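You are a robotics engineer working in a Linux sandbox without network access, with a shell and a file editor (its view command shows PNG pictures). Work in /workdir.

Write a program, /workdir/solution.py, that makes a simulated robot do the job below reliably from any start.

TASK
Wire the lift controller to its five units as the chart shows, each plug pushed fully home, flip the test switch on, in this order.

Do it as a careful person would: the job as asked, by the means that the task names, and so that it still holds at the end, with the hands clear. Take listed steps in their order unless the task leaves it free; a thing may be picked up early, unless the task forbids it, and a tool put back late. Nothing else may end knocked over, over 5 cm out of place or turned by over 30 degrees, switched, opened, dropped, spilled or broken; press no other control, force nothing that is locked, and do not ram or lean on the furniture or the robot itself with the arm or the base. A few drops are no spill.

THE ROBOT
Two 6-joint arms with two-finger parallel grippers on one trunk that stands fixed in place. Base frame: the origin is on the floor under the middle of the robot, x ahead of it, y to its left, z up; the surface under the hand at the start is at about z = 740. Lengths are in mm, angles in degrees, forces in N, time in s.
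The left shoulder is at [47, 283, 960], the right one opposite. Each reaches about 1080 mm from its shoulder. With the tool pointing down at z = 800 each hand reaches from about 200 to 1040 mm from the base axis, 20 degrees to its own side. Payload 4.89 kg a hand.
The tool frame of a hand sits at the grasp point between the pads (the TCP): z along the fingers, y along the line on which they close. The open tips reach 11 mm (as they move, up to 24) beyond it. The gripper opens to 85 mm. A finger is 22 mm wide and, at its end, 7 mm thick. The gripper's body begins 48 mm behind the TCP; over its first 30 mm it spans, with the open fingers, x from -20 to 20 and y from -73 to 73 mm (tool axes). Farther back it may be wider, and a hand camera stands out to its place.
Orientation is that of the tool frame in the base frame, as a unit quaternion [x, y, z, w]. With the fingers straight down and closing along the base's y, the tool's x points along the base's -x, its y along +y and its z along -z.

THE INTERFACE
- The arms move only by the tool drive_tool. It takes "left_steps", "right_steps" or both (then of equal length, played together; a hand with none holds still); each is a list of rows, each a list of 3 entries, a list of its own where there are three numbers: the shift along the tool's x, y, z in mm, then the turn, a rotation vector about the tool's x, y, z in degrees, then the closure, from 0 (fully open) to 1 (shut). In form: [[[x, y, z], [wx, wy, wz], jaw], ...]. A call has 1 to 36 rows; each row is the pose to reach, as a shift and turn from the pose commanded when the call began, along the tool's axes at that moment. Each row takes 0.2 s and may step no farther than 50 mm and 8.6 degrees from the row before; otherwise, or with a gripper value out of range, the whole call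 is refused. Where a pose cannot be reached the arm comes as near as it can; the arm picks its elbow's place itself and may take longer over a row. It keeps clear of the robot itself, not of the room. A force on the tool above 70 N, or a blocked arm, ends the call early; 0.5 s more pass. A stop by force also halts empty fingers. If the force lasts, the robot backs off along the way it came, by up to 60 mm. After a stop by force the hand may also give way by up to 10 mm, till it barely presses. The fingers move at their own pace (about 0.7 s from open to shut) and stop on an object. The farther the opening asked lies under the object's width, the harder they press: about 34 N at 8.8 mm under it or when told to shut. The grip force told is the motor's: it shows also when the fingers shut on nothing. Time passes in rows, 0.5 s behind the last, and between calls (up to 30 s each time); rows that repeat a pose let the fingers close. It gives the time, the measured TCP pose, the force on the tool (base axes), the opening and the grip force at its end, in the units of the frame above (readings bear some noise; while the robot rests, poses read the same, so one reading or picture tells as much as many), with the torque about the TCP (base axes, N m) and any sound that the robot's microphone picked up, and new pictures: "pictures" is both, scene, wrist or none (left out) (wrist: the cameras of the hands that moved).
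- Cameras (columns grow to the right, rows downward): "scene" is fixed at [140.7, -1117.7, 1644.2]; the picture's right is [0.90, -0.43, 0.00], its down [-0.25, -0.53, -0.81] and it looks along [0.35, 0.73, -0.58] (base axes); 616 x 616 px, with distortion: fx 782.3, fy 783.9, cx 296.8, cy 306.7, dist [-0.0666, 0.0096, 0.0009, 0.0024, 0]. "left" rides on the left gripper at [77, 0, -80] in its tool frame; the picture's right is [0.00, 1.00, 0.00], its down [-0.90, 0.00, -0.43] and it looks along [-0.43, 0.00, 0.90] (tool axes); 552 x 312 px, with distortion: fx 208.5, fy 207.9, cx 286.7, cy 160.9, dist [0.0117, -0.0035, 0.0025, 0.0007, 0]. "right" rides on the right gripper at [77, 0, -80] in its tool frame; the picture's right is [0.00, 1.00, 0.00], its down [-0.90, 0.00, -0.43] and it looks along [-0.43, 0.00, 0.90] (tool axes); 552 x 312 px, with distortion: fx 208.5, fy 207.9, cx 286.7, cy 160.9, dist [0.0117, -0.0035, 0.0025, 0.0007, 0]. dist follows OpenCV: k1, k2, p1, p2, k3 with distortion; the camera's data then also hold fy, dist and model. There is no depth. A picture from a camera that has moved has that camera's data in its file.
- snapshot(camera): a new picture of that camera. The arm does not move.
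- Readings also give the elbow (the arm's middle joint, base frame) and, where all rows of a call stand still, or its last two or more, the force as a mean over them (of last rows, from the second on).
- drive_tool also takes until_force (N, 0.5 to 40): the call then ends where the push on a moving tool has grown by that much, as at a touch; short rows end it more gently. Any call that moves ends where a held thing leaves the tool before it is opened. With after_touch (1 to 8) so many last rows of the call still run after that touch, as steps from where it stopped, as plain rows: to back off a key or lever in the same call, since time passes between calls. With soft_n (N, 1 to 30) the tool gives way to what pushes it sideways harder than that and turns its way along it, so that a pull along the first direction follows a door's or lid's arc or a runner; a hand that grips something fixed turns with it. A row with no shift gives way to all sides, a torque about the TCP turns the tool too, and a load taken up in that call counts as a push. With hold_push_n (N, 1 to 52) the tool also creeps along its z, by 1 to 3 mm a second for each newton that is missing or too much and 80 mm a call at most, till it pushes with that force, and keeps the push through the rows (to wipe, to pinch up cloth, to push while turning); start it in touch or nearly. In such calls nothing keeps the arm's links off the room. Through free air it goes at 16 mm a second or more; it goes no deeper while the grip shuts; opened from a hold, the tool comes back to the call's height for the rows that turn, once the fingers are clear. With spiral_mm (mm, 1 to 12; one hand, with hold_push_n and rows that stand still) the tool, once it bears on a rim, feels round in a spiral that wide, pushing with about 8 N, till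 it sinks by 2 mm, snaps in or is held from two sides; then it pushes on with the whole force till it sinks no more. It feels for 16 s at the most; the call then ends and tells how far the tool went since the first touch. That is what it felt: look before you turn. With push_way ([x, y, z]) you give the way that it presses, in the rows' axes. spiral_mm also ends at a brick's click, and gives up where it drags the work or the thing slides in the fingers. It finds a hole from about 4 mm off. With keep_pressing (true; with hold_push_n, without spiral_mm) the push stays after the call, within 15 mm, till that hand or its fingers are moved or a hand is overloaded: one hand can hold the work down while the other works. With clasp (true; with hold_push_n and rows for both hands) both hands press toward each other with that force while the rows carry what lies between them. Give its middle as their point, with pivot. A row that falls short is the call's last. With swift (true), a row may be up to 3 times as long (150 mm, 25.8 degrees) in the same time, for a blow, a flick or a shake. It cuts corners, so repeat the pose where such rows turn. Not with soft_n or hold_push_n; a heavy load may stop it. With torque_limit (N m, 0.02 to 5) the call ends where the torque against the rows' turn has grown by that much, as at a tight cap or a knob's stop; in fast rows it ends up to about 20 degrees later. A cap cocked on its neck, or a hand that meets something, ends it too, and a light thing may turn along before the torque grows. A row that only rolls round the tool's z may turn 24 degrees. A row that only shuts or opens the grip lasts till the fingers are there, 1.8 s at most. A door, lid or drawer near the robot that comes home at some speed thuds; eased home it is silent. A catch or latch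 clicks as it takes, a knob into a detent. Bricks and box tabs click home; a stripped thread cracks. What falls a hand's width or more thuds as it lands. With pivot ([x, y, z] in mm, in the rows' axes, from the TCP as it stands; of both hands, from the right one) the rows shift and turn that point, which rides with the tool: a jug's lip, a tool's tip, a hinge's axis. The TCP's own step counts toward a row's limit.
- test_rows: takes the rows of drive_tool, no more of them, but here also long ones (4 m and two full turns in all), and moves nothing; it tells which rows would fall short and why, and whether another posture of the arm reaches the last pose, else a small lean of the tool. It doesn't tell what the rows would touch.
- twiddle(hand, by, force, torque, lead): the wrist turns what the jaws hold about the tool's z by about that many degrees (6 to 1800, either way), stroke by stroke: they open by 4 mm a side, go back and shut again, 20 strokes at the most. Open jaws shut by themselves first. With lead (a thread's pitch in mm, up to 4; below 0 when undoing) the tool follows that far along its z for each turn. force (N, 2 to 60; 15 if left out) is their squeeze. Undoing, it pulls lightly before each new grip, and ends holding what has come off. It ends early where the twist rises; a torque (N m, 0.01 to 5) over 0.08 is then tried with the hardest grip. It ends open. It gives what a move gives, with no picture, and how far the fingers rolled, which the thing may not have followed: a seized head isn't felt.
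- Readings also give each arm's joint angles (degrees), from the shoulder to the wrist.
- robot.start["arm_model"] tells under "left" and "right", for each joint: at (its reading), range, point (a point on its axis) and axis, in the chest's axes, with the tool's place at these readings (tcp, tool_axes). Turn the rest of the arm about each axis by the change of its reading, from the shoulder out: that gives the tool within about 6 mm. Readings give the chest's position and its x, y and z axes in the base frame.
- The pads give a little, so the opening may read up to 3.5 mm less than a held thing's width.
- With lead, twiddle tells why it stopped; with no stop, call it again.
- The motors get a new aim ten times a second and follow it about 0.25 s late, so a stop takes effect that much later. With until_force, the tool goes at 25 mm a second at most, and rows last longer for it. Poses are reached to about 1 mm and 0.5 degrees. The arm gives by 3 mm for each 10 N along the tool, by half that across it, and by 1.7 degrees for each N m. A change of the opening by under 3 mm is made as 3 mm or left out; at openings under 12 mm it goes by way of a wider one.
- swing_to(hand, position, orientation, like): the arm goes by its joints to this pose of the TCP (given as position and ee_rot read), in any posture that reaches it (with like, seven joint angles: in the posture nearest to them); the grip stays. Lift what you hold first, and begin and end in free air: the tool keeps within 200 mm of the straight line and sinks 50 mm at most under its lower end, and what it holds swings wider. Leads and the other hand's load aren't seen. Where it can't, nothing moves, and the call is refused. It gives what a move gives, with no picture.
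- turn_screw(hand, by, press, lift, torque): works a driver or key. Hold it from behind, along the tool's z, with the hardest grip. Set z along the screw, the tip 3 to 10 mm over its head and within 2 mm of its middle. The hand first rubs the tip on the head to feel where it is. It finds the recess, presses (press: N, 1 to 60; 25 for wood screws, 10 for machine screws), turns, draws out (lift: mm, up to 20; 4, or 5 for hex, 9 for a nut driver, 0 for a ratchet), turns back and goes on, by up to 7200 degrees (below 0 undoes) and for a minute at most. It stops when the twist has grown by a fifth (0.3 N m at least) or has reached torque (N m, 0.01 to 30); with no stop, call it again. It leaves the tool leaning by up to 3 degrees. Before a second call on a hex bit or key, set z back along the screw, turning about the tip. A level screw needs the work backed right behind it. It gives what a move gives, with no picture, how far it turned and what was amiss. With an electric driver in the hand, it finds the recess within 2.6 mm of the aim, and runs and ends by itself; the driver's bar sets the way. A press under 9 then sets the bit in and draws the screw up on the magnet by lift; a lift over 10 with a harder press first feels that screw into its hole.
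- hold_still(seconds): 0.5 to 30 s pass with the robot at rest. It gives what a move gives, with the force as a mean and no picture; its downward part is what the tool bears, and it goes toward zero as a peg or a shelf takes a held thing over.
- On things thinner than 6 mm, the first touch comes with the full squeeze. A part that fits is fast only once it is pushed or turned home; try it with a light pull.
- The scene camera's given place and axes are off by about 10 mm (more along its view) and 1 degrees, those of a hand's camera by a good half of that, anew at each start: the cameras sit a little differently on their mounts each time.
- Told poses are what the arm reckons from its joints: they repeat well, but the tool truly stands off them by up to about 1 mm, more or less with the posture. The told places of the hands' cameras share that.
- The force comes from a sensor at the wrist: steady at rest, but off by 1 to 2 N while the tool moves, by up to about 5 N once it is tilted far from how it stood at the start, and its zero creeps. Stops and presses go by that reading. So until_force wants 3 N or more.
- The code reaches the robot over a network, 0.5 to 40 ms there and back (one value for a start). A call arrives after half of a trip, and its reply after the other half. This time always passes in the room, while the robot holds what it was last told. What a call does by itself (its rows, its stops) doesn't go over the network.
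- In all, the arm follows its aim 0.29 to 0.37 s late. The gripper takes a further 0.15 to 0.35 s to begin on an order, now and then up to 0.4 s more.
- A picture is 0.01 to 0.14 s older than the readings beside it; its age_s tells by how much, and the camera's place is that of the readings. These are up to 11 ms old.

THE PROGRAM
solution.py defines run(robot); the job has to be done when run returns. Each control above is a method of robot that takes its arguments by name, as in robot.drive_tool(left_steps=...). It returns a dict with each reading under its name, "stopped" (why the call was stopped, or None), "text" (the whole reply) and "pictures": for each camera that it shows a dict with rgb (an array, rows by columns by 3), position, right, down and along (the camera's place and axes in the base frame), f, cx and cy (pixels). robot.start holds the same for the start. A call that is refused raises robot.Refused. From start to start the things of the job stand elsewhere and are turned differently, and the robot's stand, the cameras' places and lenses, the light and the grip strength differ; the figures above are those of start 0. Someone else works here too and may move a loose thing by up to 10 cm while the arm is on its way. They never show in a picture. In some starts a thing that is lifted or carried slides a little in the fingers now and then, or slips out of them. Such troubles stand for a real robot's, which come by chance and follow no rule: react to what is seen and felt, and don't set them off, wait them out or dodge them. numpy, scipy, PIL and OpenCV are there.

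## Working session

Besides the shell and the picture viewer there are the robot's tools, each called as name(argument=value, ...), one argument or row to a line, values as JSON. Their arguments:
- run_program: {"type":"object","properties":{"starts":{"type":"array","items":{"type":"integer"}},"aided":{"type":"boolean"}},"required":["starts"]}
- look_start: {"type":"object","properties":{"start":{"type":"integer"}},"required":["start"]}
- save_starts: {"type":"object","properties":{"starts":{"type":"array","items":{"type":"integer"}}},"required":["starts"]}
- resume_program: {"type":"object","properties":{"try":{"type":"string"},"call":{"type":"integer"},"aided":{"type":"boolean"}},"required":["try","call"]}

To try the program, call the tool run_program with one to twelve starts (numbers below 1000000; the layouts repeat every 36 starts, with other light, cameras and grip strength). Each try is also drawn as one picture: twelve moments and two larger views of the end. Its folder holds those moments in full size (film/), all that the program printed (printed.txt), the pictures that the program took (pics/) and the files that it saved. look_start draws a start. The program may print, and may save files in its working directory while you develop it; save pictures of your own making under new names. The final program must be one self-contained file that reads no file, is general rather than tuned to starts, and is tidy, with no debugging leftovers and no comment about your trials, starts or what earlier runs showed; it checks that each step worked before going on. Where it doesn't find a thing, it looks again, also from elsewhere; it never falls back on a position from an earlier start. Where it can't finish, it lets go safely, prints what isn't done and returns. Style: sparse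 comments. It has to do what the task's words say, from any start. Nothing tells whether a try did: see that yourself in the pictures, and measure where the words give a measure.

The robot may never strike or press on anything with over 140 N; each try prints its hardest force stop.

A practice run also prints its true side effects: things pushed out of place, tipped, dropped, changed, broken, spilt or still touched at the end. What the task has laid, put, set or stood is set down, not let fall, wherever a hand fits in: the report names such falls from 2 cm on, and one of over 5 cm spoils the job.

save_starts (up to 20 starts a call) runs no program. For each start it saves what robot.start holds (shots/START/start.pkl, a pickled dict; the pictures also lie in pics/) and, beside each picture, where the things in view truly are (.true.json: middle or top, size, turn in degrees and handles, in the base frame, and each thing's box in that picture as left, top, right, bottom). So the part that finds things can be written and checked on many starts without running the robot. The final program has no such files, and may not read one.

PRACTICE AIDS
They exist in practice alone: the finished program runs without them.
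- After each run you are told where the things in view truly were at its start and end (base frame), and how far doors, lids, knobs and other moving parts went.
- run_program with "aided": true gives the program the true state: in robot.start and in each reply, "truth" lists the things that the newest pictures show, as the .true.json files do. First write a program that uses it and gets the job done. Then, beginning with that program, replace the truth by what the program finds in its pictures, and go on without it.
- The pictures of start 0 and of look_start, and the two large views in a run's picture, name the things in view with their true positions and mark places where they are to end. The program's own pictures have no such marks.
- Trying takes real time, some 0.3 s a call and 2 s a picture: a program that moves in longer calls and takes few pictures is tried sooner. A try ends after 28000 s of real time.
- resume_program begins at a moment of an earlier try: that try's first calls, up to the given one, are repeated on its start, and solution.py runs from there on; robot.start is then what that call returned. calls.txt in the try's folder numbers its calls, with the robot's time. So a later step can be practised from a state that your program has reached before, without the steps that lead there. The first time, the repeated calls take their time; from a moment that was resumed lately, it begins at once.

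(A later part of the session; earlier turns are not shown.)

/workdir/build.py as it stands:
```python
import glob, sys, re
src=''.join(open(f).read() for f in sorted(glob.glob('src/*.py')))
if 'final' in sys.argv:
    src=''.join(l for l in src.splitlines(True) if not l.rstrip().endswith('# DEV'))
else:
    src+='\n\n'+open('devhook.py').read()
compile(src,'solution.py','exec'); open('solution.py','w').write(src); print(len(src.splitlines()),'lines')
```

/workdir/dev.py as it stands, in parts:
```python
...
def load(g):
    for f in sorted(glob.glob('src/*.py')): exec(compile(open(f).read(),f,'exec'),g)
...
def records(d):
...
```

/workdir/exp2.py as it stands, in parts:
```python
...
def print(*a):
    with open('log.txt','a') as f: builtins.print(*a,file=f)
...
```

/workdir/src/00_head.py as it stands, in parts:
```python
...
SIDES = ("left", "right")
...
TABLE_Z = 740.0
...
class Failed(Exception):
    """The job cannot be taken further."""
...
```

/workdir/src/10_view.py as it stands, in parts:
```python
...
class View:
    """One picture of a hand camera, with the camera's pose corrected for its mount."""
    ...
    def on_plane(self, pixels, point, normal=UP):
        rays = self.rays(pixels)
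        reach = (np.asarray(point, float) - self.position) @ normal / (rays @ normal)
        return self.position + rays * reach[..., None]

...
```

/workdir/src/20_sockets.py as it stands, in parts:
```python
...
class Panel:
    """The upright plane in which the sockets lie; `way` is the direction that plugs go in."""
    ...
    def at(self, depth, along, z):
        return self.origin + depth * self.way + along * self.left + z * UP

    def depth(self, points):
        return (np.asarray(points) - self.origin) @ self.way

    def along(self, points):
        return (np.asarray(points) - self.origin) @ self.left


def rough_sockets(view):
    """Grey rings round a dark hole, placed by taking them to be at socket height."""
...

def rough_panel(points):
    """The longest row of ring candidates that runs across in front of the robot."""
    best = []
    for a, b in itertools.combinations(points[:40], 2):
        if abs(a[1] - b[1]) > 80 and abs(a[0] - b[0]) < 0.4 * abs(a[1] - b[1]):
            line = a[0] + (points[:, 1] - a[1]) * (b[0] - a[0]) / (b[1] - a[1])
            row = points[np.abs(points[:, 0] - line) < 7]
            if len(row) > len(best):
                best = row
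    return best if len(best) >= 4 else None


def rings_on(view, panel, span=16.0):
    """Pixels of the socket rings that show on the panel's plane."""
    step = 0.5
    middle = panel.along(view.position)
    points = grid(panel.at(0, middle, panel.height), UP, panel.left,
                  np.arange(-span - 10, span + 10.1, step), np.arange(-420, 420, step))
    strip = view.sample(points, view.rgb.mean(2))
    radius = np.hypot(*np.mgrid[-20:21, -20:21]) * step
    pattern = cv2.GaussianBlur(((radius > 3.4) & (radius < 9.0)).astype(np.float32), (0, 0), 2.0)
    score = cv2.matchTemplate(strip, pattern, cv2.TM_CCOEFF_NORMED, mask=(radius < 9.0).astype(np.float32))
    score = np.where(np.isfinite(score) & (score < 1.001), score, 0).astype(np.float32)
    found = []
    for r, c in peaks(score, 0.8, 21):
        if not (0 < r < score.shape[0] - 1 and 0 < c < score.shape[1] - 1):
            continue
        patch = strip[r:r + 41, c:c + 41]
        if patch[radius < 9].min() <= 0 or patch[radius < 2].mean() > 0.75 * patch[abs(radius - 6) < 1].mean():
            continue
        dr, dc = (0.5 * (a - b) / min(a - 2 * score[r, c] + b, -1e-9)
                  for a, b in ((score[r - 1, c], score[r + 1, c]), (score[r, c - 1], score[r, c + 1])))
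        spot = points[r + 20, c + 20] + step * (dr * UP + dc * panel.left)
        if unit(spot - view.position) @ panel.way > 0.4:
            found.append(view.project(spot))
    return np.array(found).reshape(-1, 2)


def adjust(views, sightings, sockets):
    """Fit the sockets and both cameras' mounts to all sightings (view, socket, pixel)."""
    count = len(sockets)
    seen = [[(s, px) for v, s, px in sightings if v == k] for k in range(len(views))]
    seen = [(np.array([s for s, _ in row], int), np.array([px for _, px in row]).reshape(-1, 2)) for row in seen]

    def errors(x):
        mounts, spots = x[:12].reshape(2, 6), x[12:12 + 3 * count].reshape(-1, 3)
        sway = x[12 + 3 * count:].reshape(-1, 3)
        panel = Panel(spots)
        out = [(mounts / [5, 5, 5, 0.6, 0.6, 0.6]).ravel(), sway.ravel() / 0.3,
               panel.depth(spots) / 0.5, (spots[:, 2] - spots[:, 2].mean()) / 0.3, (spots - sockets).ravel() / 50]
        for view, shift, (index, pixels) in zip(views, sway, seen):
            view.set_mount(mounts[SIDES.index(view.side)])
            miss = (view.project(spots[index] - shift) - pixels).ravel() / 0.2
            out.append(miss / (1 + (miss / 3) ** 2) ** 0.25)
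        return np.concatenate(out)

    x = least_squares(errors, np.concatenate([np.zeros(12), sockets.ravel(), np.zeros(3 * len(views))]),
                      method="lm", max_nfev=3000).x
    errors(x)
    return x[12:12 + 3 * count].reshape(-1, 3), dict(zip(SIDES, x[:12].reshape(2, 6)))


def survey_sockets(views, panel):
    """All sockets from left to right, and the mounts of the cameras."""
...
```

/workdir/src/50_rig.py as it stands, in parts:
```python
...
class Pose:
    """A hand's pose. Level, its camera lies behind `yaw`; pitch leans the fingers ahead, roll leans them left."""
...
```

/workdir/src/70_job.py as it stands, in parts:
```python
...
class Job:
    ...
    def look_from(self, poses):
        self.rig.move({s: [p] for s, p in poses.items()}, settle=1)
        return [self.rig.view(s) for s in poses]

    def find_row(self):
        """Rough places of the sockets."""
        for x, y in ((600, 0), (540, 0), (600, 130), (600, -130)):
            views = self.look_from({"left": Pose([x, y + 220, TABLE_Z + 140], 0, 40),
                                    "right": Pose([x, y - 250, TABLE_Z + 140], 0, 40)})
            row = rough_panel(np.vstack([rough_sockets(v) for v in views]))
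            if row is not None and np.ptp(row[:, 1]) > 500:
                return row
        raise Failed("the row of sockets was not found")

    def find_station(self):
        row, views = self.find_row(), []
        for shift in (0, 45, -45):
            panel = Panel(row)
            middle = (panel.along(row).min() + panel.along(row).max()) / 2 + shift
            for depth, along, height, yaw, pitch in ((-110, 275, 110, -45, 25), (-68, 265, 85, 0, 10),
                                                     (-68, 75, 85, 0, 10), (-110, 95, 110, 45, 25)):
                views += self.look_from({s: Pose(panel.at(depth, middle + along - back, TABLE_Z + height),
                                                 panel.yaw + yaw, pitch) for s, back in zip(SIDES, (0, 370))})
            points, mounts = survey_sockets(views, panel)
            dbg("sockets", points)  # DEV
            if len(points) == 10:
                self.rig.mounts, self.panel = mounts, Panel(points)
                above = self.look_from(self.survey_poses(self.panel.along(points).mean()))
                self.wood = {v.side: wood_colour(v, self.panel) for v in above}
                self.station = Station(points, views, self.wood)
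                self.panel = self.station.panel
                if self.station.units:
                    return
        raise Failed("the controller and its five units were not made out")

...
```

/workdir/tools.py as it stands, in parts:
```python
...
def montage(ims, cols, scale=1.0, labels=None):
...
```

```bash
cd /workdir && cat > t11.py <<'EOF'
from dev import *
import sys
load(globals())
R=[r for r in records(sys.argv[1]) if r['kind']=='call' and r['name']=='snapshot']
V=[View(s,p) for r in R for s,p in r['reply']['pictures'].items()]
pts=[rough_sockets(v) for v in V[:2]]; row=rough_panel(np.vstack(pts)); print(row)
panel=Panel(row); print(panel.origin,panel.yaw,panel.height)
for v in V[2:10]: print(v.position,[np.round(panel.along(v.on_plane(p,panel.origin,panel.way))) for p in rings_on(v,panel,18)])
cv2.imwrite('tmp/a.png',montage([v.rgb[:,:,::-1].astype(np.uint8) for v in V[:6]],3))
EOF
python3 t11.py runs/009_start2; cat t1.py
```

```text
[[ 796.09  134.9   785.  ]
 [ 796.09   93.3   785.  ]
 [ 796.09   51.7   785.  ]
 [ 793.77 -128.3   785.  ]
 [ 798.46  370.1   785.  ]
 [ 793.77  -30.7   785.  ]
 [ 798.46  250.1   785.  ]
 [ 796.09    9.3   785.  ]
 [ 789.22 -205.9   785.  ]
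 [ 798.66 -544.2   785.  ]
 [ 798.66 -557.8   785.  ]]
[795.96   0.     0.  ] -0.022555481439660345 785.0
[612.7 253.2 889. ] []
[ 612.9 -115.   888.8] []
[638.6 170.6 889.8] []
[ 638.7 -198.7  890.6] []
[639.2 -19.4 890.1] []
[ 638.1 -387.9  889.4] []
[612.7 -72.7 890.1] []
[ 612.1 -441.8  888.7] []
from dev import *
load(globals())
for d in sorted(glob.glob('runs/007*')):
    L=pickle.load(open(d+'/log.pkl','rb'))
    sw=[t for t in things(L[0]) if t['name']=='test switch'][0]['centre']
    t=time.time()
    V=[View(s,L[k]['pictures'][s]) for k in range(1,6) for s in SIDES]
    rows=[]
    for v in V[:2]:
        c=rough_sockets(v); r=rough_panel(c); rows.append(r)
        print('  ',len(c),None if r is None else (len(r),np.median(r,0)-[sw[0]-50,0,0]))
    rows=[r for r in rows if r is not None]
    panel=Panel(np.vstack(rows))
    t1=time.time()
    S,M=survey_sockets(V,panel)
    print(d,len(S),'t',t1-t,time.time()-t1,M); print((S-[sw[0]-50,sw[1]+75,785]).T)
    pickle.dump((S,M),open(d+'/cal.pkl','wb'))
```

View /workdir/tmp/a.png

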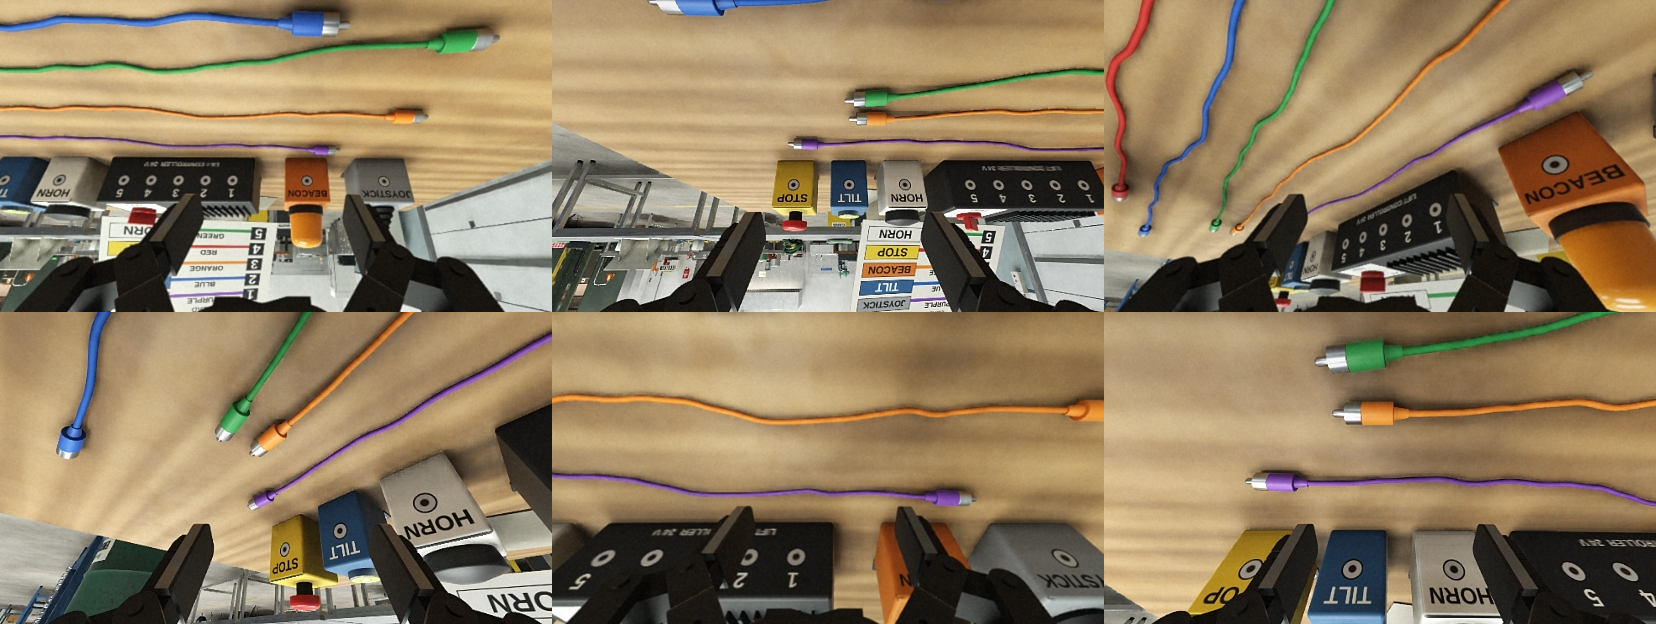

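```bash
cd /workdir && cat >> t11.py <<'EOF'
print(pts[0][:12].T, pts[1][:12].T)
for d in range(-30,41,5):
    p=Panel(row+[d,0,0]); t=time.time()
    print(d,[len(rings_on(v,p,18)) for v in V[2:10]],time.time()-t)
S,M=survey_sockets(V[2:18],Panel(row+[20,0,0])); print(S.T,M)
EOF
python3 t11.py runs/009_start2 | tail -32
```

```text
[795.96   0.     0.  ] -0.022555481439660345 785.0
[612.7 253.2 889. ] []
[ 612.9 -115.   888.8] []
[638.6 170.6 889.8] []
[ 638.7 -198.7  890.6] []
[639.2 -19.4 890.1] []
[ 638.1 -387.9  889.4] []
[612.7 -72.7 890.1] []
[ 612.1 -441.8  888.7] []
[[ 796.09  796.09  796.09  793.77  798.46  793.77  798.46  796.09  789.22  883.46  872.18  872.18]
 [ 134.9    93.3    51.7  -128.3   370.1   -30.7   250.1     9.3  -205.9   402.9   367.7   421.3 ]
 [ 785.    785.    785.    785.    785.    785.    785.    785.    785.    785.    785.    785.  ]] [[ 816.27  813.63  816.27  816.27  818.95  816.27  818.95  816.27  719.15  798.66  719.15  798.66]
 [-233.   -323.4  -141.8   -36.2    57.4     9.4   103.    145.4  -545.   -544.2  -560.2  -557.8 ]
 [ 785.    785.    785.    785.    785.    785.    785.    785.    785.    785.    785.    785.  ]]
-30 [0, 0, 0, 0, 0, 0, 0, 0] 0.29473185539245605
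-25 [0, 0, 0, 0, 0, 0, 0, 0] 0.3048064708709717
-20 [0, 0, 0, 0, 0, 0, 0, 0] 0.31380629539489746
-15 [0, 0, 0, 0, 0, 0, 0, 0] 0.30122971534729004
-10 [0, 0, 0, 0, 0, 0, 0, 0] 0.2991178035736084
-5 [0, 0, 0, 0, 0, 0, 0, 0] 0.29874682426452637
0 [0, 0, 0, 0, 0, 0, 0, 0] 0.30712175369262695
5 [3, 0, 0, 0, 0, 0, 0, 2] 0.30228710174560547
10 [5, 3, 1, 1, 1, 1, 0, 3] 0.3054652214050293
15 [5, 3, 4, 5, 4, 2, 0, 3] 0.3105587959289551
20 [6, 3, 4, 5, 4, 2, 3, 3] 0.3029975891113281
25 [6, 3, 4, 5, 4, 2, 4, 3] 0.30338406562805176
30 [1, 3, 4, 5, 4, 2, 4, 3] 0.30541515350341797
35 [0, 3, 0, 5, 0, 2, 4, 3] 0.31297898292541504
40 [0, 3, 0, 5, 0, 2, 5, 3] 0.3136410713195801
[[ 815.59  815.32  815.19  815.2   815.09  815.05  815.02  814.97  814.87  814.78]
 [ 394.14  264.11  139.47   94.5    49.61    4.73  -40.14 -144.9  -234.77 -324.69]
 [ 784.16  784.14  784.12  784.13  784.12  784.13  784.13  784.12  784.09  784.08]] {'left': array([ 7.86,  2.45, -9.52, -0.28,  0.52, -0.28]), 'right': array([-1.61, -5.28,  4.25, -0.75, -0.05, -0.09])}
```

```bash
cd /workdir && python3 - <<'EOF'
p='src/20_sockets.py'; s=open(p).read()
s=s.replace('''    def depth(self, points):''','''    def moved(self, depth):
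        return Panel([self.at(depth, along, self.height) for along in (-100, 100)])

    def depth(self, points):''')
s=s.replace('''            row = points[np.abs(points[:, 0] - line) < 7]
            if len(row) > len(best):
                best = row
    return best if len(best) >= 4 else None
''','''            row = points[np.abs(points[:, 0] - line) < 7]
            row = row[np.argsort(row[:, 1])]
            best = max([best] + np.split(row, np.nonzero(np.diff(row[:, 1]) > 165)[0] + 1), key=len)
    return best if len(best) >= 4 else None
''')
s=s.replace('''def adjust(views''','''def in_focus(views, panel):
    """The panel, moved to the depth at which most rings show at their true size."""
    depths = np.arange(-42, 43, 6)
    counts = [sum(len(rings_on(v, panel.moved(d), 20)) for v in views) for d in depths]
    return panel.moved(np.average(depths, weights=np.square(counts) + 1e-6))


def adjust(views''')
s=s.replace('def rough_panel(points):','def rough_row(points):')
open(p,'w').write(s)
p='src/70_job.py'; s=open(p).read()
a=s.index('    def find_row'); b=s.index('            points, mounts = survey_sockets')
s=s[:a]+'''    def find_row(self):
        """The rough plane of the sockets and the middle of their row."""
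        for x, y in ((600, 0), (540, 0), (600, 130), (600, -130)):
            views = self.look_from({"left": Pose([x, y + 220, TABLE_Z + 140], 0, 40),
                                    "right": Pose([x, y - 250, TABLE_Z + 140], 0, 40)})
            rows = [row for row in (rough_row(rough_sockets(v)) for v in views) if row is not None]
            if rows and np.ptp(np.vstack(rows)[:, 1]) > 560:
                centre = np.mean([row.mean(0) for row in rows], axis=0)
                panel = Panel(np.vstack([row - row.mean(0) + centre for row in rows]))
                alongs = panel.along(np.vstack(rows))
                return panel, (alongs.min() + alongs.max()) / 2
        raise Failed("the row of sockets was not found")

    def find_station(self):
        (panel, middle), views = self.find_row(), []
        for shift in (0, 45, -45):
            for depth, along, height, yaw, pitch in ((-110, 275, 110, -45, 25), (-68, 265, 85, 0, 10),
                                                     (-68, 75, 85, 0, 10), (-110, 95, 110, 45, 25)):
                views += self.look_from({s: Pose(panel.at(depth, middle + shift + along - back, TABLE_Z + height),
                                                 panel.yaw + yaw, pitch) for s, back in zip(SIDES, (0, 370))})
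                if len(views) in (2, 8):
                    panel = in_focus(views, panel)
'''+s[b:]
open(p,'w').write(s)
EOF
cat > t12.py <<'EOF'
from dev import *
load(globals())
sets=[]
for d in sorted(glob.glob('runs/007*')):
    L=pickle.load(open(d+'/log.pkl','rb')); sets.append([View(s,L[k]['pictures'][s]) for k in range(1,6) for s in SIDES])
sets.append([View(s,p) for r in records('runs/009_start2') if r['kind']=='call' and r['name']=='snapshot' for s,p in r['reply']['pictures'].items()][:10])
for V in sets:
    rows=[rough_row(rough_sockets(v)) for v in V[:2]]; print([(len(r),r[:,0].mean().round(),r[0,1].round(),r[-1,1].round()) for r in rows])
    centre = np.mean([row.mean(0) for row in rows], axis=0)
    panel = Panel(np.vstack([row - row.mean(0) + centre for row in rows])); t=time.time()
    p=in_focus(V[2:4],panel); q=in_focus(V[2:10],p); t=time.time()-t
    S,M=survey_sockets(V[2:],q); print('  ',panel.yaw,panel.origin[0],p.origin[0],q.origin[0],len(S),S[:,0].mean(),S[:,2].mean(),t)
EOF
python3 t12.py
```

```text
[(8, np.float64(760.0), np.float64(-140.0), np.float64(293.0)), (8, np.float64(769.0), np.float64(-429.0), np.float64(45.0))]
   -0.2993950397742009 764.7633563814165 774.5806747868933 774.795519868052 9 764.2389074703102 784.4866186763549 5.874567985534668
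[(9, np.float64(880.0), np.float64(-210.0), np.float64(453.0)), (8, np.float64(862.0), np.float64(-276.0), np.float64(193.0))]
   -0.10650813604305505 870.6429329687156 875.1660176023403 874.6014791247474 9 863.8820273949052 784.967888143426 6.032288551330566
[(8, np.float64(768.0), np.float64(-89.0), np.float64(339.0)), (8, np.float64(774.0), np.float64(-383.0), np.float64(96.0))]
   0.7145968052198532 771.0162482707121 778.5565493565704 778.9287740906624 9 764.8073872909481 784.4407802865808 5.996918678283691
[(10, np.float64(762.0), np.float64(-160.0), np.float64(453.0)), (6, np.float64(761.0), np.float64(-277.0), np.float64(77.0))]
   -0.19012939687584177 761.0169870781032 775.8811165822605 773.9709578391721 9 764.9131190353996 784.4426153294205 5.988233327865601
[(7, np.float64(839.0), np.float64(-158.0), np.float64(301.0)), (8, np.float64(817.0), np.float64(-432.0), np.float64(40.0))]
   1.320908545267217 826.2248366267105 830.1505372616018 828.736353756002 9 814.670312562514 784.2431680847379 6.102293491363525
[(7, np.float64(825.0), np.float64(-147.0), np.float64(301.0)), (9, np.float64(820.0), np.float64(-573.0), np.float64(59.0))]
   -1.688592721226466 824.8671920759047 834.5190022242559 829.9668665803813 10 814.6438482873315 784.4432419357184 5.868641376495361
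[(9, np.float64(795.0), np.float64(-206.0), np.float64(370.0)), (8, np.float64(817.0), np.float64(-323.0), np.float64(145.0))]
   -0.6484611275106023 805.9270740927452 819.1001025409453 823.5144949348414 8 814.8384399084925 784.1421578586919 5.779573678970337
```

```bash
cd /workdir && python3 - <<'EOF'
p='src/20_sockets.py'; s=open(p).read()
s=s.replace("(radius > 3.4) & (radius < 9.0)","(radius > 3.2) & (radius < 8.4)").replace("mask=(radius < 9.0)","mask=(radius < 8.4)")
s=s.replace("np.arange(-42, 43, 6)","np.arange(-40, 41, 8)")
open(p,'w').write(s)
p='src/70_job.py'; s=open(p).read()
s=s.replace("return panel, (alongs.min() + alongs.max()) / 2","return panel, (alongs.min() + alongs.max()) / 2, views")
s=s.replace("(panel, middle), views = self.find_row(), []","panel, middle, views = self.find_row()")
s=s.replace("""                if len(views) in (2, 8):
                    panel = in_focus(views, panel)""","""                if len(views) in (4, 10):
                    panel = in_focus(views[2:], panel)""")
s=s.replace('"""The rough plane of the sockets and the middle of their row."""','"""The rough plane of the sockets, the middle of their row, and the views that showed them."""')
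open(p,'w').write(s)
EOF
sed -i 's/survey_sockets(V\[2:\],q)/survey_sockets(V,q)/' t12.py; python3 t12.py | grep -v np.fl; python3 build.py
```

```text
   -0.2993950397742009 764.7633563814165 763.2176877568496 764.9442982624696 10 764.2765404640875 784.633299932427 4.319575309753418
   -0.10650813604305505 870.6429329687156 862.15654533613 862.4018533231184 10 863.850858114511 784.0664818430131 4.246503591537476
   0.7145968052198532 771.0162482707121 770.384620214953 771.5248652306926 10 764.7644958327879 783.9566594487403 4.287826061248779
   -0.19012939687584177 761.0169870781032 769.7267121941887 767.6557917063188 10 764.7771053497005 784.5764868660278 4.22393536567688
   1.320908545267217 826.2248366267105 819.347130927132 817.9383160566746 10 814.6857022363038 784.9663706762921 4.184692144393921
   -1.688592721226466 824.8671920759047 821.5813616063084 817.9900584899046 10 814.6498874512735 784.36668861059 4.161502838134766
   -0.6484611275106023 805.9270740927452 810.994065108031 815.5607863098854 10 815.0041681814652 783.9393317542178 4.141219615936279
1441 lines
```

run_program(
  starts=[2],
  aided=true,
)

```text
start 2: the program ran to its end; ended at 2751 s after 967 calls; force stops 0; side effects: lift red lead a on the floor; lift red lead b on the floor; picture: runs/010_start2/film.png
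truly, at the start (base frame, mm): red lead middle [531.0, 118.0, 743.0]; red plug middle [530.0, 412.0, 747.0], turned 6.0 degrees; red plug middle [531.0, -176.0, 747.0], turned 3.0 degrees; blue lead middle [572.0, -46.0, 743.0]; blue plug middle [577.0, 248.0, 747.0], turned 8.0 degrees; blue plug middle [566.0, -340.0, 747.0], turned 1.0 degrees; green lead middle [622.0, 71.0, 743.0]; green plug middle [589.0, 363.0, 747.0], turned 58.0 degrees; green plug middle [653.0, -221.0, 747.0], turned 81.0 degrees; orange lead middle [687.0, 78.0, 743.0]; orange plug middle [687.0, -215.0, 747.0], turned 82.0 degrees; orange plug middle [685.0, 372.0, 747.0], turned 2.0 degrees; purple lead middle [760.0, -4.0, 743.0]; purple plug middle [746.0, -297.0, 747.0], turned 79.0 degrees; purple plug middle [773.0, 290.0, 747.0], turned 0.0 degrees; test switch middle [865.0, -25.0, 833.0], turned to 0.0 degrees (shut 0.0, open 90.0)
truly, at the end (base frame, mm): red plug middle [394.0, 131.0, 9.0], turned 35.0 degrees; blue lead middle [630.0, -34.0, 757.0]; blue plug middle [636.0, 182.0, 751.0], turned 92.0 degrees; blue plug middle [798.0, -235.0, 784.0], turned 85.0 degrees; green lead middle [648.0, -8.0, 752.0]; green plug middle [689.0, -29.0, 753.0], turned 93.0 degrees; green plug middle [798.0, -145.0, 784.0], turned 84.0 degrees; orange lead middle [664.0, 122.0, 758.0]; orange plug middle [799.0, 49.0, 785.0], turned -92.0 degrees; orange plug middle [799.0, 265.0, 784.0], turned -74.0 degrees; purple lead middle [657.0, 263.0, 764.0]; purple plug middle [799.0, 139.0, 786.0], turned 87.0 degrees; purple plug middle [799.0, 395.0, 784.0], turned 92.0 degrees; test switch middle [865.0, -25.0, 833.0], turned to 0.0 degrees (shut 0.0, open 90.0)
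truly, parts that move: test switch turns from 0 (shut) to 90 (open) degrees: 0 at the start, 0 to 0 on the way, 0 at the end
solution.py:568: RuntimeWarning: overflow encountered in multiply
  self.distances[colour] = (cv2.distanceTransform((~foreign).astype(np.uint8), cv2.DIST_L2, 5)
Not finished: too many tries
```

```bash
cd /workdir; grep -v "option\|clutter" runs/010_start2/log.txt | cut -c1-200 | head -150
```

```text
[5 13s] sockets [[ 815.47  394.24  784.03]
 [ 815.29  264.32  783.98]
 [ 815.17  139.45  783.92]
 [ 815.12   94.6   783.96]
 [ 815.14   49.65  783.97]
 [ 815.15    4.8   783.92]
 [ 815.11  -40.19  783.93]
 [ 814.95 -144.99  783.87]
 [ 814.83 -234.82  783.86]
 [ 814.7  -324.58  783.87]]
[8 25s] chart [('purple', 'JOYSTICK'), ('blue', 'TILT'), ('orange', 'BEACON'), ('red', 'STOP'), ('green', 'HORN')]
[10 30s] survey 
      red [530.57 405.   747.5 ] 90 s=1.61 
      red [ 531.97 -169.59  747.5 ] -90 s=1.58 
      purple [772.43 283.05 747.5 ] 87 s=1.51 
      purple [ 745.57 -290.87  747.5 ] -92 s=1.38 
      blue [ 566.49 -333.01  747.5 ] -91 s=1.34 
      blue [577.36 242.18 747.5 ] 88 s=1.34 
      green [589.81 357.14 747.5 ] 96 s=1.53 
      green [ 652.35 -214.9   747.5 ] -84 s=1.47 
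      orange [684.16 364.26 747.5 ] 90 s=1.36 
      orange [ 685.78 -207.44  747.5 ] -88 s=1.19
[10 30s] === doing port 1 purple right plug
[12 37s] close-up [(array([ 746.77, -290.91,  747.5 ]), -92, np.float64(1.06))]
[15 42s] lowered 0.31 [-2.34  0.   22.48] 1.52 [-92.08  13.24   5.3 ]
[16 43s] gripped 14.8 33.8
[17 64s] carried True 14.8 [-0.4  0.5  0.1]
[17 64s] inspect [ 3.89  2.44 10.43] 0.78
[19 87s]    >> ['the right tool went since the first touch: [4.2, -1.2, -2.4]']
[19 87s] pushed port 1 [-0.18 -0.03 -2.22] [-9.2 -1.7  9.8] 14.8
[21 93s] carried True 14.3 [-0.9  1.1 -0.7]
[21 93s] inspect [-8.7  -1.2  10.22] 0.58
[23 103s]    >> ['the right tool went since the first touch: [5.3, -2.6, 2.4]', 'stopped in row 3 (right hand): the held thing left the tool; the commanded pose is now the measured one']
[23 103s] pushed port 1 [-11.74  -1.58   1.97] [-1.5  1.   0.2] 0.0
[28 112s] survey 
      red [ 531.63 -169.37  747.5 ] -89 s=1.60 
      red [530.57 404.5  747.5 ] 90 s=1.59 
      purple [779.42 146.   747.5 ] 14 s=1.60 
      purple [753.88 284.31 747.5 ] 118 s=1.45 
      blue [577.26 241.76 747.5 ] 88 s=1.34 
      blue [ 566.33 -332.96  747.5 ] -91 s=1.33 
      green [589.88 357.12 747.5 ] 96 s=1.54 
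      green [ 652.21 -214.79  747.5 ] -83 s=1.49 
      orange [684.24 364.01 747.5 ] 90 s=1.41 
      orange [ 685.47 -207.8   747.5 ] -90 s=1.31
[28 112s] === doing port 1 purple left plug
[30 117s] close-up [(array([780.77, 144.71, 747.5 ]), 8, np.float64(1.43))]
[33 122s] lowered -0.16 [-2.43  0.   20.06] 3.94 [ 8.11 13.03  0.23]
[34 123s] gripped 14.8 34.3
[35 128s] carried True 14.8 [ 0.3  0.1 -0.3]
[35 128s] inspect [3.9  2.4  5.53] 0.79
[37 148s]    >> ['the left tool went since the first touch: [5.3, 1.1, -2.9]', 'stopped in row 3 (left hand): it sank and bears again, or is held from two sides; the commanded pose is now the measured
[37 148s] pushed port 1 [ 0.66  0.86 -3.65] [-1.9 -0.2  0.5] 14.8
[39 153s] carried True 14.8 [ 0.  -0.6  0.2]
[39 153s] inspect [-3.74 -1.82  4.36] 0.79
[41 177s]    >> ['the left tool went since the first touch: [2.5, 0.9, -7.5]']
[41 177s] pushed port 1 [-3.19  0.39 -8.57] [-9.5  0.  -2. ] 14.8
[42 178s] lay down [685.32 130.43 765.1 ] [ 0.04 22.92  0.  ]
[43 185s] carried True 14.8 [-0.5 -0.1  0.9]
[49 194s] survey 
      red [ 532.05 -169.51  747.5 ] -89 s=1.59 
      red [530.5  405.14 747.5 ] 90 s=1.59 
      purple [696.11 128.68 747.5 ] 30 s=1.64 
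      purple [754.95 284.98 747.5 ] 114 s=1.49 
      blue [577.37 242.39 747.5 ] 89 s=1.32 
      blue [ 566.56 -332.87  747.5 ] -92 s=1.31 
      green [589.8  357.15 747.5 ] 96 s=1.57 
      green [ 652.51 -214.86  747.5 ] -83 s=1.50 
      orange [684.7  361.05 747.5 ] 90 s=1.40 
      orange [ 685.78 -210.73  747.5 ] -89 s=1.21
[49 194s] === doing port 3 orange right plug
[51 201s] close-up []
[53 206s] survey 
      red [ 531.96 -169.35  747.5 ] -89 s=1.61 
      red [530.37 404.83 747.5 ] 90 s=1.60 
      purple [696.19 128.85 747.5 ] 30 s=1.64 
      purple [755.1 284.6 747.5] 115 s=1.50 
      blue [ 566.46 -332.71  747.5 ] -92 s=1.36 
      blue [577.31 242.16 747.5 ] 89 s=1.32 
      green [589.75 356.95 747.5 ] 96 s=1.57 
      green [ 652.41 -214.8   747.5 ] -83 s=1.47 
      orange [684.7  360.48 747.5 ] 90 s=1.42 
      orange [ 685.76 -210.86  747.5 ] -89 s=1.22
[53 206s] === doing port 3 orange right plug
[55 212s] close-up []
[57 218s] survey 
      red [ 531.61 -169.77  747.5 ] -90 s=1.62 
      red [530.72 404.86 747.5 ] 90 s=1.60 
      purple [695.85 128.37 747.5 ] 29 s=1.62 
      purple [755.16 284.77 747.5 ] 115 s=1.51 
      blue [577.66 242.03 747.5 ] 88 s=1.37 
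      blue [ 566.5  -333.08  747.5 ] -90 s=1.35 
      green [590.03 356.95 747.5 ] 96 s=1.52 
      green [ 652.21 -214.73  747.5 ] -83 s=1.48 
      orange [684.78 360.56 747.5 ] 90 s=1.38 
      orange [ 685.72 -211.02  747.5 ] -88 s=1.25
[57 218s] === doing port 5 green left plug
[59 225s] close-up [(array([589.93, 356.57, 747.5 ]), 96, np.float64(1.67))]
[62 230s] lowered -0.16 [-2.79  0.   20.14] 3.86 [95.72 12.93  0.09]
[63 232s] gripped 14.8 33.7
[64 251s] carried True 14.8 [0.  0.4 0.3]
[64 251s] inspect [ 6.49  3.23 -5.3 ] 0.85
[66 272s]    >> ['the left tool went since the first touch: [25.3, 0.2, -2.5]', 'stopped in row 3 (left hand): it sank and bears again, or is held from two sides; the commanded pose is now the measure
[66 272s] pushed port 5 [20.15  0.06 -3.26] [-1.8 -0.1  0.2] 14.8
[68 279s] carried True 14.8 [0.1 0.  0.2]
[68 279s] inspect [ 8.37 -7.41  1.31] 0.5
[68 279s] lay down [612.82 -60.42 765.47] [-0.09  7.63  0.  ]
[69 285s] carried False 14.8 [-0.5  0.1  1.4]
[75 295s] survey 
      red [530.46 404.99 747.5 ] 90 s=1.61 
      red [ 531.75 -169.41  747.5 ] -89 s=1.61 
      purple [701.23 125.13 747.5 ] 70 s=1.51 
      purple [755.64 285.3  747.5 ] 111 s=1.51 
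      blue [ 566.29 -332.88  747.5 ] -91 s=1.36 
      blue [577.24 242.   747.5 ] 88 s=1.34 
      green [ 590.17 -107.2   747.5 ] -19 s=1.53 
      green [ 627.33 -268.79  747.5 ] -98 s=1.53 
      orange [684.31 360.87 747.5 ] 91 s=1.38 
      orange [ 685.79 -211.88  747.5 ] -88 s=1.21
[75 295s] === doing JOYSTICK purple left plug
[76 300s] close-up [(array([756.07, 284.17, 747.5 ]), 113, np.float64(1.67))]
[79 305s] lowered 0.11 [-1.45  0.   23.2 ] 0.8 [112.63  13.01  -9.77]
[80 307s] gripped 14.8 33.8
[80 307s] lay down [644.21 297.95 770.77] [79.94 13.01  0.  ]
[81 315s] carried True 14.8 [-0.1  0.3  0.6]
[86 325s] survey 
      red [ 531.6  -169.48  747.5 ] -90 s=1.63 
      red [530.53 405.06 747.5 ] 90 s=1.62 
      purple [644.47 307.99 747.5 ] 126 s=1.55 
      purple [680.34 125.02 747.5 ] 77 s=1.47 
      blue [ 566.14 -332.94  747.5 ] -92 s=1.38 
      blue [577.43 242.37 747.5 ] 89 s=1.31 
      green [ 590.02 -107.15  747.5 ] -19 s=1.54 
      green [ 627.2  -268.94  747.5 ] -98 s=1.54 
      orange [684.46 360.94 747.5 ] 91 s=1.40 
      orange [ 685.69 -211.66  747.5 ] -88 s=1.23
[86 325s] === doing BEACON orange left plug
[87 330s] close-up [(array([685.4 , 360.63, 747.5 ]), 91, np.float64(1.59))]
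[90 334s] lowered 0.64 [-1.66  0.   20.72] 3.28 [90.95 13.16 -0.27]
[91 336s] gripped 14.8 34.0
[92 343s] carried True 14.8 [-0.1  0.8  0.2]
[92 343s] inspect [ 3.31  3.36 13.59] 0.74
[94 358s]    >> ['the left tool went since the first touch: [7.7, 0.7, 6.0]', 'heard: snap', 'stopped in row 3 (left hand): it sank and bears again, or is held from two sides; the commanded pose is no
[94 358s] pushed BEACON [0.51 0.92 4.22] [-2.7 -0.2  3.3] 14.8
[96 361s] seated? BEACON -1.34
[97 363s] survey 
      red [530.11 405.21 747.5 ] 90 s=1.62 
      red [ 531.65 -169.5   747.5 ] -90 s=1.62 
      purple [660.98 112.86 747.5 ] 92 s=1.57 
      purple [638.39 304.5  747.5 ] 131 s=1.51 
```

```bash
cd /workdir; grep -E "doing|pushed|seated|heard|lay down|no cord|tow |carried False" runs/010_start2/log.txt | cut -c1-150 | sed -n 20,175p
```

```text
[97 363s] === doing HORN green right plug
[105 407s] pushed HORN [-4.1  -0.9   5.36] [-8.3  2.9  0.5] 14.8
[109 437s]    >> ['the right tool went since the first touch: [13.0, -1.1, 6.2]', 'heard: snap', 'stopped in row 3 (right hand): it sank and bears aga
[109 437s] pushed HORN [ 9.05 -0.63  3.1 ] [-3.6  1.   1.1] 14.8
[111 440s] seated? HORN 0.62
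[112 442s] === doing JOYSTICK purple left plug
[120 482s]    >> ['the left tool went since the first touch: [9.5, 1.4, 9.1]', 'heard: snap', 'stopped in row 3 (left hand): it sank and bears again, 
[120 482s] pushed JOYSTICK [8.09 1.17 7.98] [-0.2  0.5  0.4] 14.8
[122 485s] seated? JOYSTICK -1.06
[123 487s] === doing port 3 orange right tow
[124 492s] tow orange [ 687.95 -171.03  764.  ] [-94.68   0.     0.  ] -> [ 652.59 -135.68  765.5 ] [-60.92   0.     0.  ] 0.97 1.0
[133 509s] === doing TILT blue right plug
[141 544s] pushed TILT [ 0.74 -0.46 -4.21] [-1.7  1.   0.5] 14.8
[145 572s] pushed TILT [-5.75 -1.01 -7.48] [-2.4  0.2  1.2] 14.8
[146 574s] lay down [ 687.18 -235.59  763.28] [ 0.58 26.32  0.  ]
[153 589s] === doing TILT blue right plug
[161 626s] pushed TILT [-1.62 -1.89 -7.02] [-10.    6.2   1.8] 14.8
[165 654s] pushed TILT [-9.86 -2.26  4.09] [-8.7  3.7  1.6] 14.8
[166 656s] lay down [ 687.86 -238.84  763.95] [ 0.   28.86  0.  ]
[173 671s] === doing port 2 blue left plug
[182 717s] pushed port 2 [-0.37  0.29  7.64] [-7.   0.5 -0.1] 14.8
[186 736s] pushed port 2 [11.02 -0.69 -1.76] [-3.3  0.1  1.2] 14.8
[187 738s] lay down [689.7   13.34 764.41] [-0.01 -2.46  0.  ]
[188 747s] carried False 14.8 [-1.2  0.4  0.7]
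[194 756s] === doing port 2 blue left plug
[203 787s] pushed port 2 [1.19 0.33 5.24] [-2.2  0.8 -0.3] 14.8
[207 815s] pushed port 2 [-6.48 -6.08  1.26] [-10.4   1.4   3.6] 14.8
[208 817s] lay down [683.91   8.01 765.42] [-0.28 26.69  0.  ]
[216 836s] === doing port 5 green right plug
[223 856s] lay down [690.05 -59.83 763.81] [  0.47 -12.1    0.  ]
[230 869s] === doing port 5 green right plug
[237 881s] lay down [688.77 -66.   770.3 ] [10.25 13.01  0.  ]
[245 898s] === doing TILT blue right tow
[246 902s] tow blue [ 642.4  -235.73  764.  ] [-44.28   0.     0.  ] -> [ 629.46 -187.43  765.5 ] [-64.12   0.     0.  ] 0.87 0.0
[255 919s] === doing port 4 red left plug
[262 954s]    >> ['heard: thud']
[264 966s] pushed port 4 [-4.67  1.64  0.49] [-2.8 -0.7  1. ] 14.8
[268 997s] pushed port 4 [-8.04 -1.9   4.88] [-10.2   3.8   1.7] 14.8
[269 998s] lay down [580.61 122.15 759.37] [-0.    1.77  0.  ]
[273 1014s]    >> ['heard: thud, thud']
[276 1021s] === doing port 5 green right plug
[285 1059s] pushed port 5 [ 0.11 -0.2   1.37] [-1.7  0.   1.2] 14.8
[289 1088s] pushed port 5 [-1.85 -0.93 -1.6 ] [-10.6   6.6   0.2] 14.8
[290 1089s] lay down [681.11 -43.82 767.82] [ 0.17 12.26  0.  ]
[297 1105s] === doing port 2 blue left tow
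[299 1110s] tow blue [664.92  30.25 764.  ] [-33.82   0.     0.  ] -> [721.49 -26.32 765.5 ] [36.18  0.    0.  ] 0.86 0.0
[309 1130s] === doing port 2 blue left plug
[318 1167s] pushed port 2 [1.6  0.25 5.76] [-2.4  0.8  0.6] 14.8
[322 1195s] pushed port 2 [-3.38 -0.04 -5.8 ] [-12.2   9.5  -3.3] 14.8
[323 1197s] lay down [696.07  10.94 766.47] [ 0.07 19.19  0.  ]
[330 1216s] === doing port 3 orange right plug
[339 1251s]    >> ['the right tool went since the first touch: [9.2, 0.3, -0.7]', 'heard: snap', 'stopped in row 3 (right hand): it sank and bears aga
[339 1251s] pushed port 3 [ 5.58 -0.25 -2.17] [-1.5  0.8  0.4] 14.8
[341 1254s] seated? port 3 -1.76
[343 1258s] === doing port 5 green right plug
[352 1296s] pushed port 5 [-1.31 -5.88 -2.44] [-8.3 -2.1  3.3] 14.8
[356 1319s] pushed port 5 [ 2.24 -0.61 -7.99] [-2.6  1.7  0.2] 14.8
[357 1321s] lay down [667.11 -71.16 764.25] [ 0.09 26.84  0.  ]
[365 1338s] === doing TILT blue right plug
[373 1377s] pushed TILT [-1.22 -1.85 -7.35] [-8.5  9.   0. ] 14.8
[377 1406s] pushed TILT [-10.89  -4.66  -2.83] [-8.6 -0.5  2.8] 14.8
[378 1407s] lay down [ 679.98 -209.46  763.16] [-0.03 27.74  0.  ]
[385 1423s] === doing port 1 purple left tow
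[387 1427s] tow purple [674.92  68.21 764.  ] [-9.56  0.    0.  ] -> [620.57 271.05 765.5 ] [60.44  0.    0.  ] 0.89 -1.5
[398 1454s] === doing port 1 purple left plug
[407 1494s] pushed port 1 [ 0.87 -0.38  1.19] [-2.   0.8  1.1] 14.8
[411 1524s] pushed port 1 [1.26 0.38 0.65] [-9.2  7.   7.8] 14.8
[412 1525s] lay down [679.76  97.49 762.05] [-0.13 22.38  0.  ]
[420 1543s] === doing port 1 purple left plug
[429 1583s] pushed port 1 [1.5  0.34 1.38] [-9.3  2.9  7.2] 14.8
[433 1609s] pushed port 1 [-3.24  1.32  5.95] [-2.6  0.1  1.7] 14.8
[434 1610s] lay down [684.41 100.58 756.05] [-1.15 23.54  0.  ]
[441 1627s] === doing TILT blue right plug
[449 1664s] pushed TILT [-3.24 -2.8   0.58] [-7.7 12.8 -7.8] 15.1
[453 1680s]    >> ['the right tool went since the first touch: [9.3, 0.2, 3.2]', 'heard: snap', 'stopped in row 3 (right hand): it sank and bears agai
[453 1680s] pushed TILT [ 6.17 -0.61  1.98] [-3.3  0.   1.7] 14.8
[455 1683s] seated? TILT -0.95
[456 1686s] === doing port 2 blue left plug
[460 1695s] === doing port 1 purple left tow
[462 1699s] tow purple [611.83 113.51 764.  ] [-26.68   0.     0.  ] -> [696.68 198.36 765.5 ] [-96.68   0.     0.  ] 0.92 -1.5
[472 1722s] === doing port 1 purple left plug
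[481 1764s] pushed port 1 [1.97 0.3  8.95] [-16.    0.8   2.2] 14.8
[485 1794s] pushed port 1 [-3.04  0.11  5.63] [-6.9  2.4  1.4] 14.8
[486 1795s] lay down [699.97 139.14 765.04] [ 0.11 29.34  0.  ]
[494 1811s] === doing port 1 purple left plug
[503 1850s] pushed port 1 [2.85 0.23 3.33] [-11.3   3.    6.5] 14.8
[507 1869s] pushed port 1 [ 0.04  0.45 -0.01] [-2.4 -0.4  0.8] 14.8
[508 1870s] lay down [690.77 129.88 761.39] [ 0.49 23.79  0.  ]
[515 1886s] === doing port 2 blue right tow
[517 1890s] tow blue [627.51  36.99 764.  ] [-13.43   0.     0.  ] -> [ 573.16 -165.86  765.5 ] [56.57  0.    0.  ] 0.9 -7.0
[528 1919s] === doing port 5 green right tow
[529 1922s] tow green [ 625.99 -168.45  764.  ] [-7.66  0.    0.  ] -> [ 575.99 -168.45  765.5 ] [-9.21  0.    0.  ] 0.92 1.5
[539 1940s] === doing port 5 green right plug
[548 1983s] pushed port 5 [-1.9  -4.8  -3.35] [-6.9 -1.3  2.7] 14.8
[552 2012s] pushed port 5 [-2.73  4.41  0.96] [-8.7  1.5 -1.8] 14.8
[553 2014s] lay down [678.98 -86.45 764.99] [-0.3  27.72  0.  ]
[561 2031s] === doing port 5 green right plug
[570 2073s] pushed port 5 [ 0.39 -1.29  5.18] [-9.2  2.6  1. ] 14.8
[574 2102s] pushed port 5 [-0.96 -1.87  5.02] [-12.4   3.8   1.5] 14.8
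[575 2103s] lay down [673.62 -54.34 770.62] [-0.19 26.04  0.  ]
[582 2120s] === doing port 1 purple left tow
[584 2124s] tow purple [639.96 113.37 764.  ] [-18.25   0.     0.  ] -> [614.96 156.67 765.5 ] [-39.45   0.     0.  ] 0.92 -1.0
[595 2145s] === doing port 5 green right plug
[604 2184s] pushed port 5 [-0.98 -0.53 -4.11] [-21.4   0.5   3.8] 14.8
[608 2214s] pushed port 5 [-1.54 -5.21 -3.1 ] [-9.5  0.4  3.5] 14.8
[609 2215s] lay down [683.   -65.15 769.06] [-0.25 27.69  0.  ]
[616 2231s] === doing port 2 blue left plug
[625 2278s] pushed port 2 [-1.    1.08  3.47] [ -5.6 -12.9  10.2] 14.8
[629 2308s] pushed port 2 [-6.7  -4.95 -1.99] [-8.   0.9  3.2] 14.8
[630 2310s] lay down [679.27 170.15 760.7 ] [-0.    2.97  0.  ]
[638 2329s] === doing port 2 blue left plug
[647 2369s] pushed port 2 [-0.34  0.29  1.39] [-7.8 -6.3  2.8] 14.8
[651 2399s] pushed port 2 [-2.47  0.3   0.37] [-8.4  1.3 14.7] 14.8
[652 2400s] lay down [692.02 165.77 762.02] [-0.29 28.79  0.  ]
[660 2420s] === doing port 2 blue left tow
[662 2424s] tow blue [667.67 143.43 764.  ] [31.16  0.    0.  ] -> [688.38 220.7  765.5 ] [-38.84   0.     0.  ] 0.84 -4.0
[672 2444s] === doing port 2 blue left plug
[681 2487s] pushed port 2 [-0.58  1.2  -6.12] [-7.1 -6.8  8.6] 14.8
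[685 2505s] pushed port 2 [-4.54  0.1   4.24] [-3.   1.4  2.1] 14.8
[686 2507s] lay down [680.89 164.54 759.69] [0.51 8.93 0.  ]
[694 2525s] === doing port 5 green right plug
[703 2564s] pushed port 5 [-0.69 -2.24  5.  ] [-8.6  3.5  1.9] 14.8
[707 2593s] pushed port 5 [-3.56 -1.61  4.98] [-8.8  3.2  1.4] 14.8
[708 2594s] lay down [673.32 -32.62 767.85] [-0.   27.61  0.  ]
[715 2610s] === doing port 1 purple left plug
[724 2650s] pushed port 1 [1.03 0.28 5.53] [-13.6   2.2   2.4] 14.8
[728 2679s] pushed port 1 [-8.05 -2.23  6.24] [-9.9  2.4  2.8] 14.8
[729 2680s] lay down [685.06 117.16 757.13] [-0.   24.96  0.  ]
[736 2696s] === doing port 1 purple left plug
[745 2726s] pushed port 1 [3.24 0.57 1.8 ] [-1.6  0.7  0.9] 14.8
[749 2744s]    >> ['the left tool went since the first touch: [11.9, 0.2, 2.7]', 'heard: snap', 'stopped in row 3 (left hand): it sank and bears again
[749 2744s] pushed port 1 [6.94 0.32 0.35] [-2.1  2.1  0.2] 14.8
[751 2747s] seated? port 1 0.87
```

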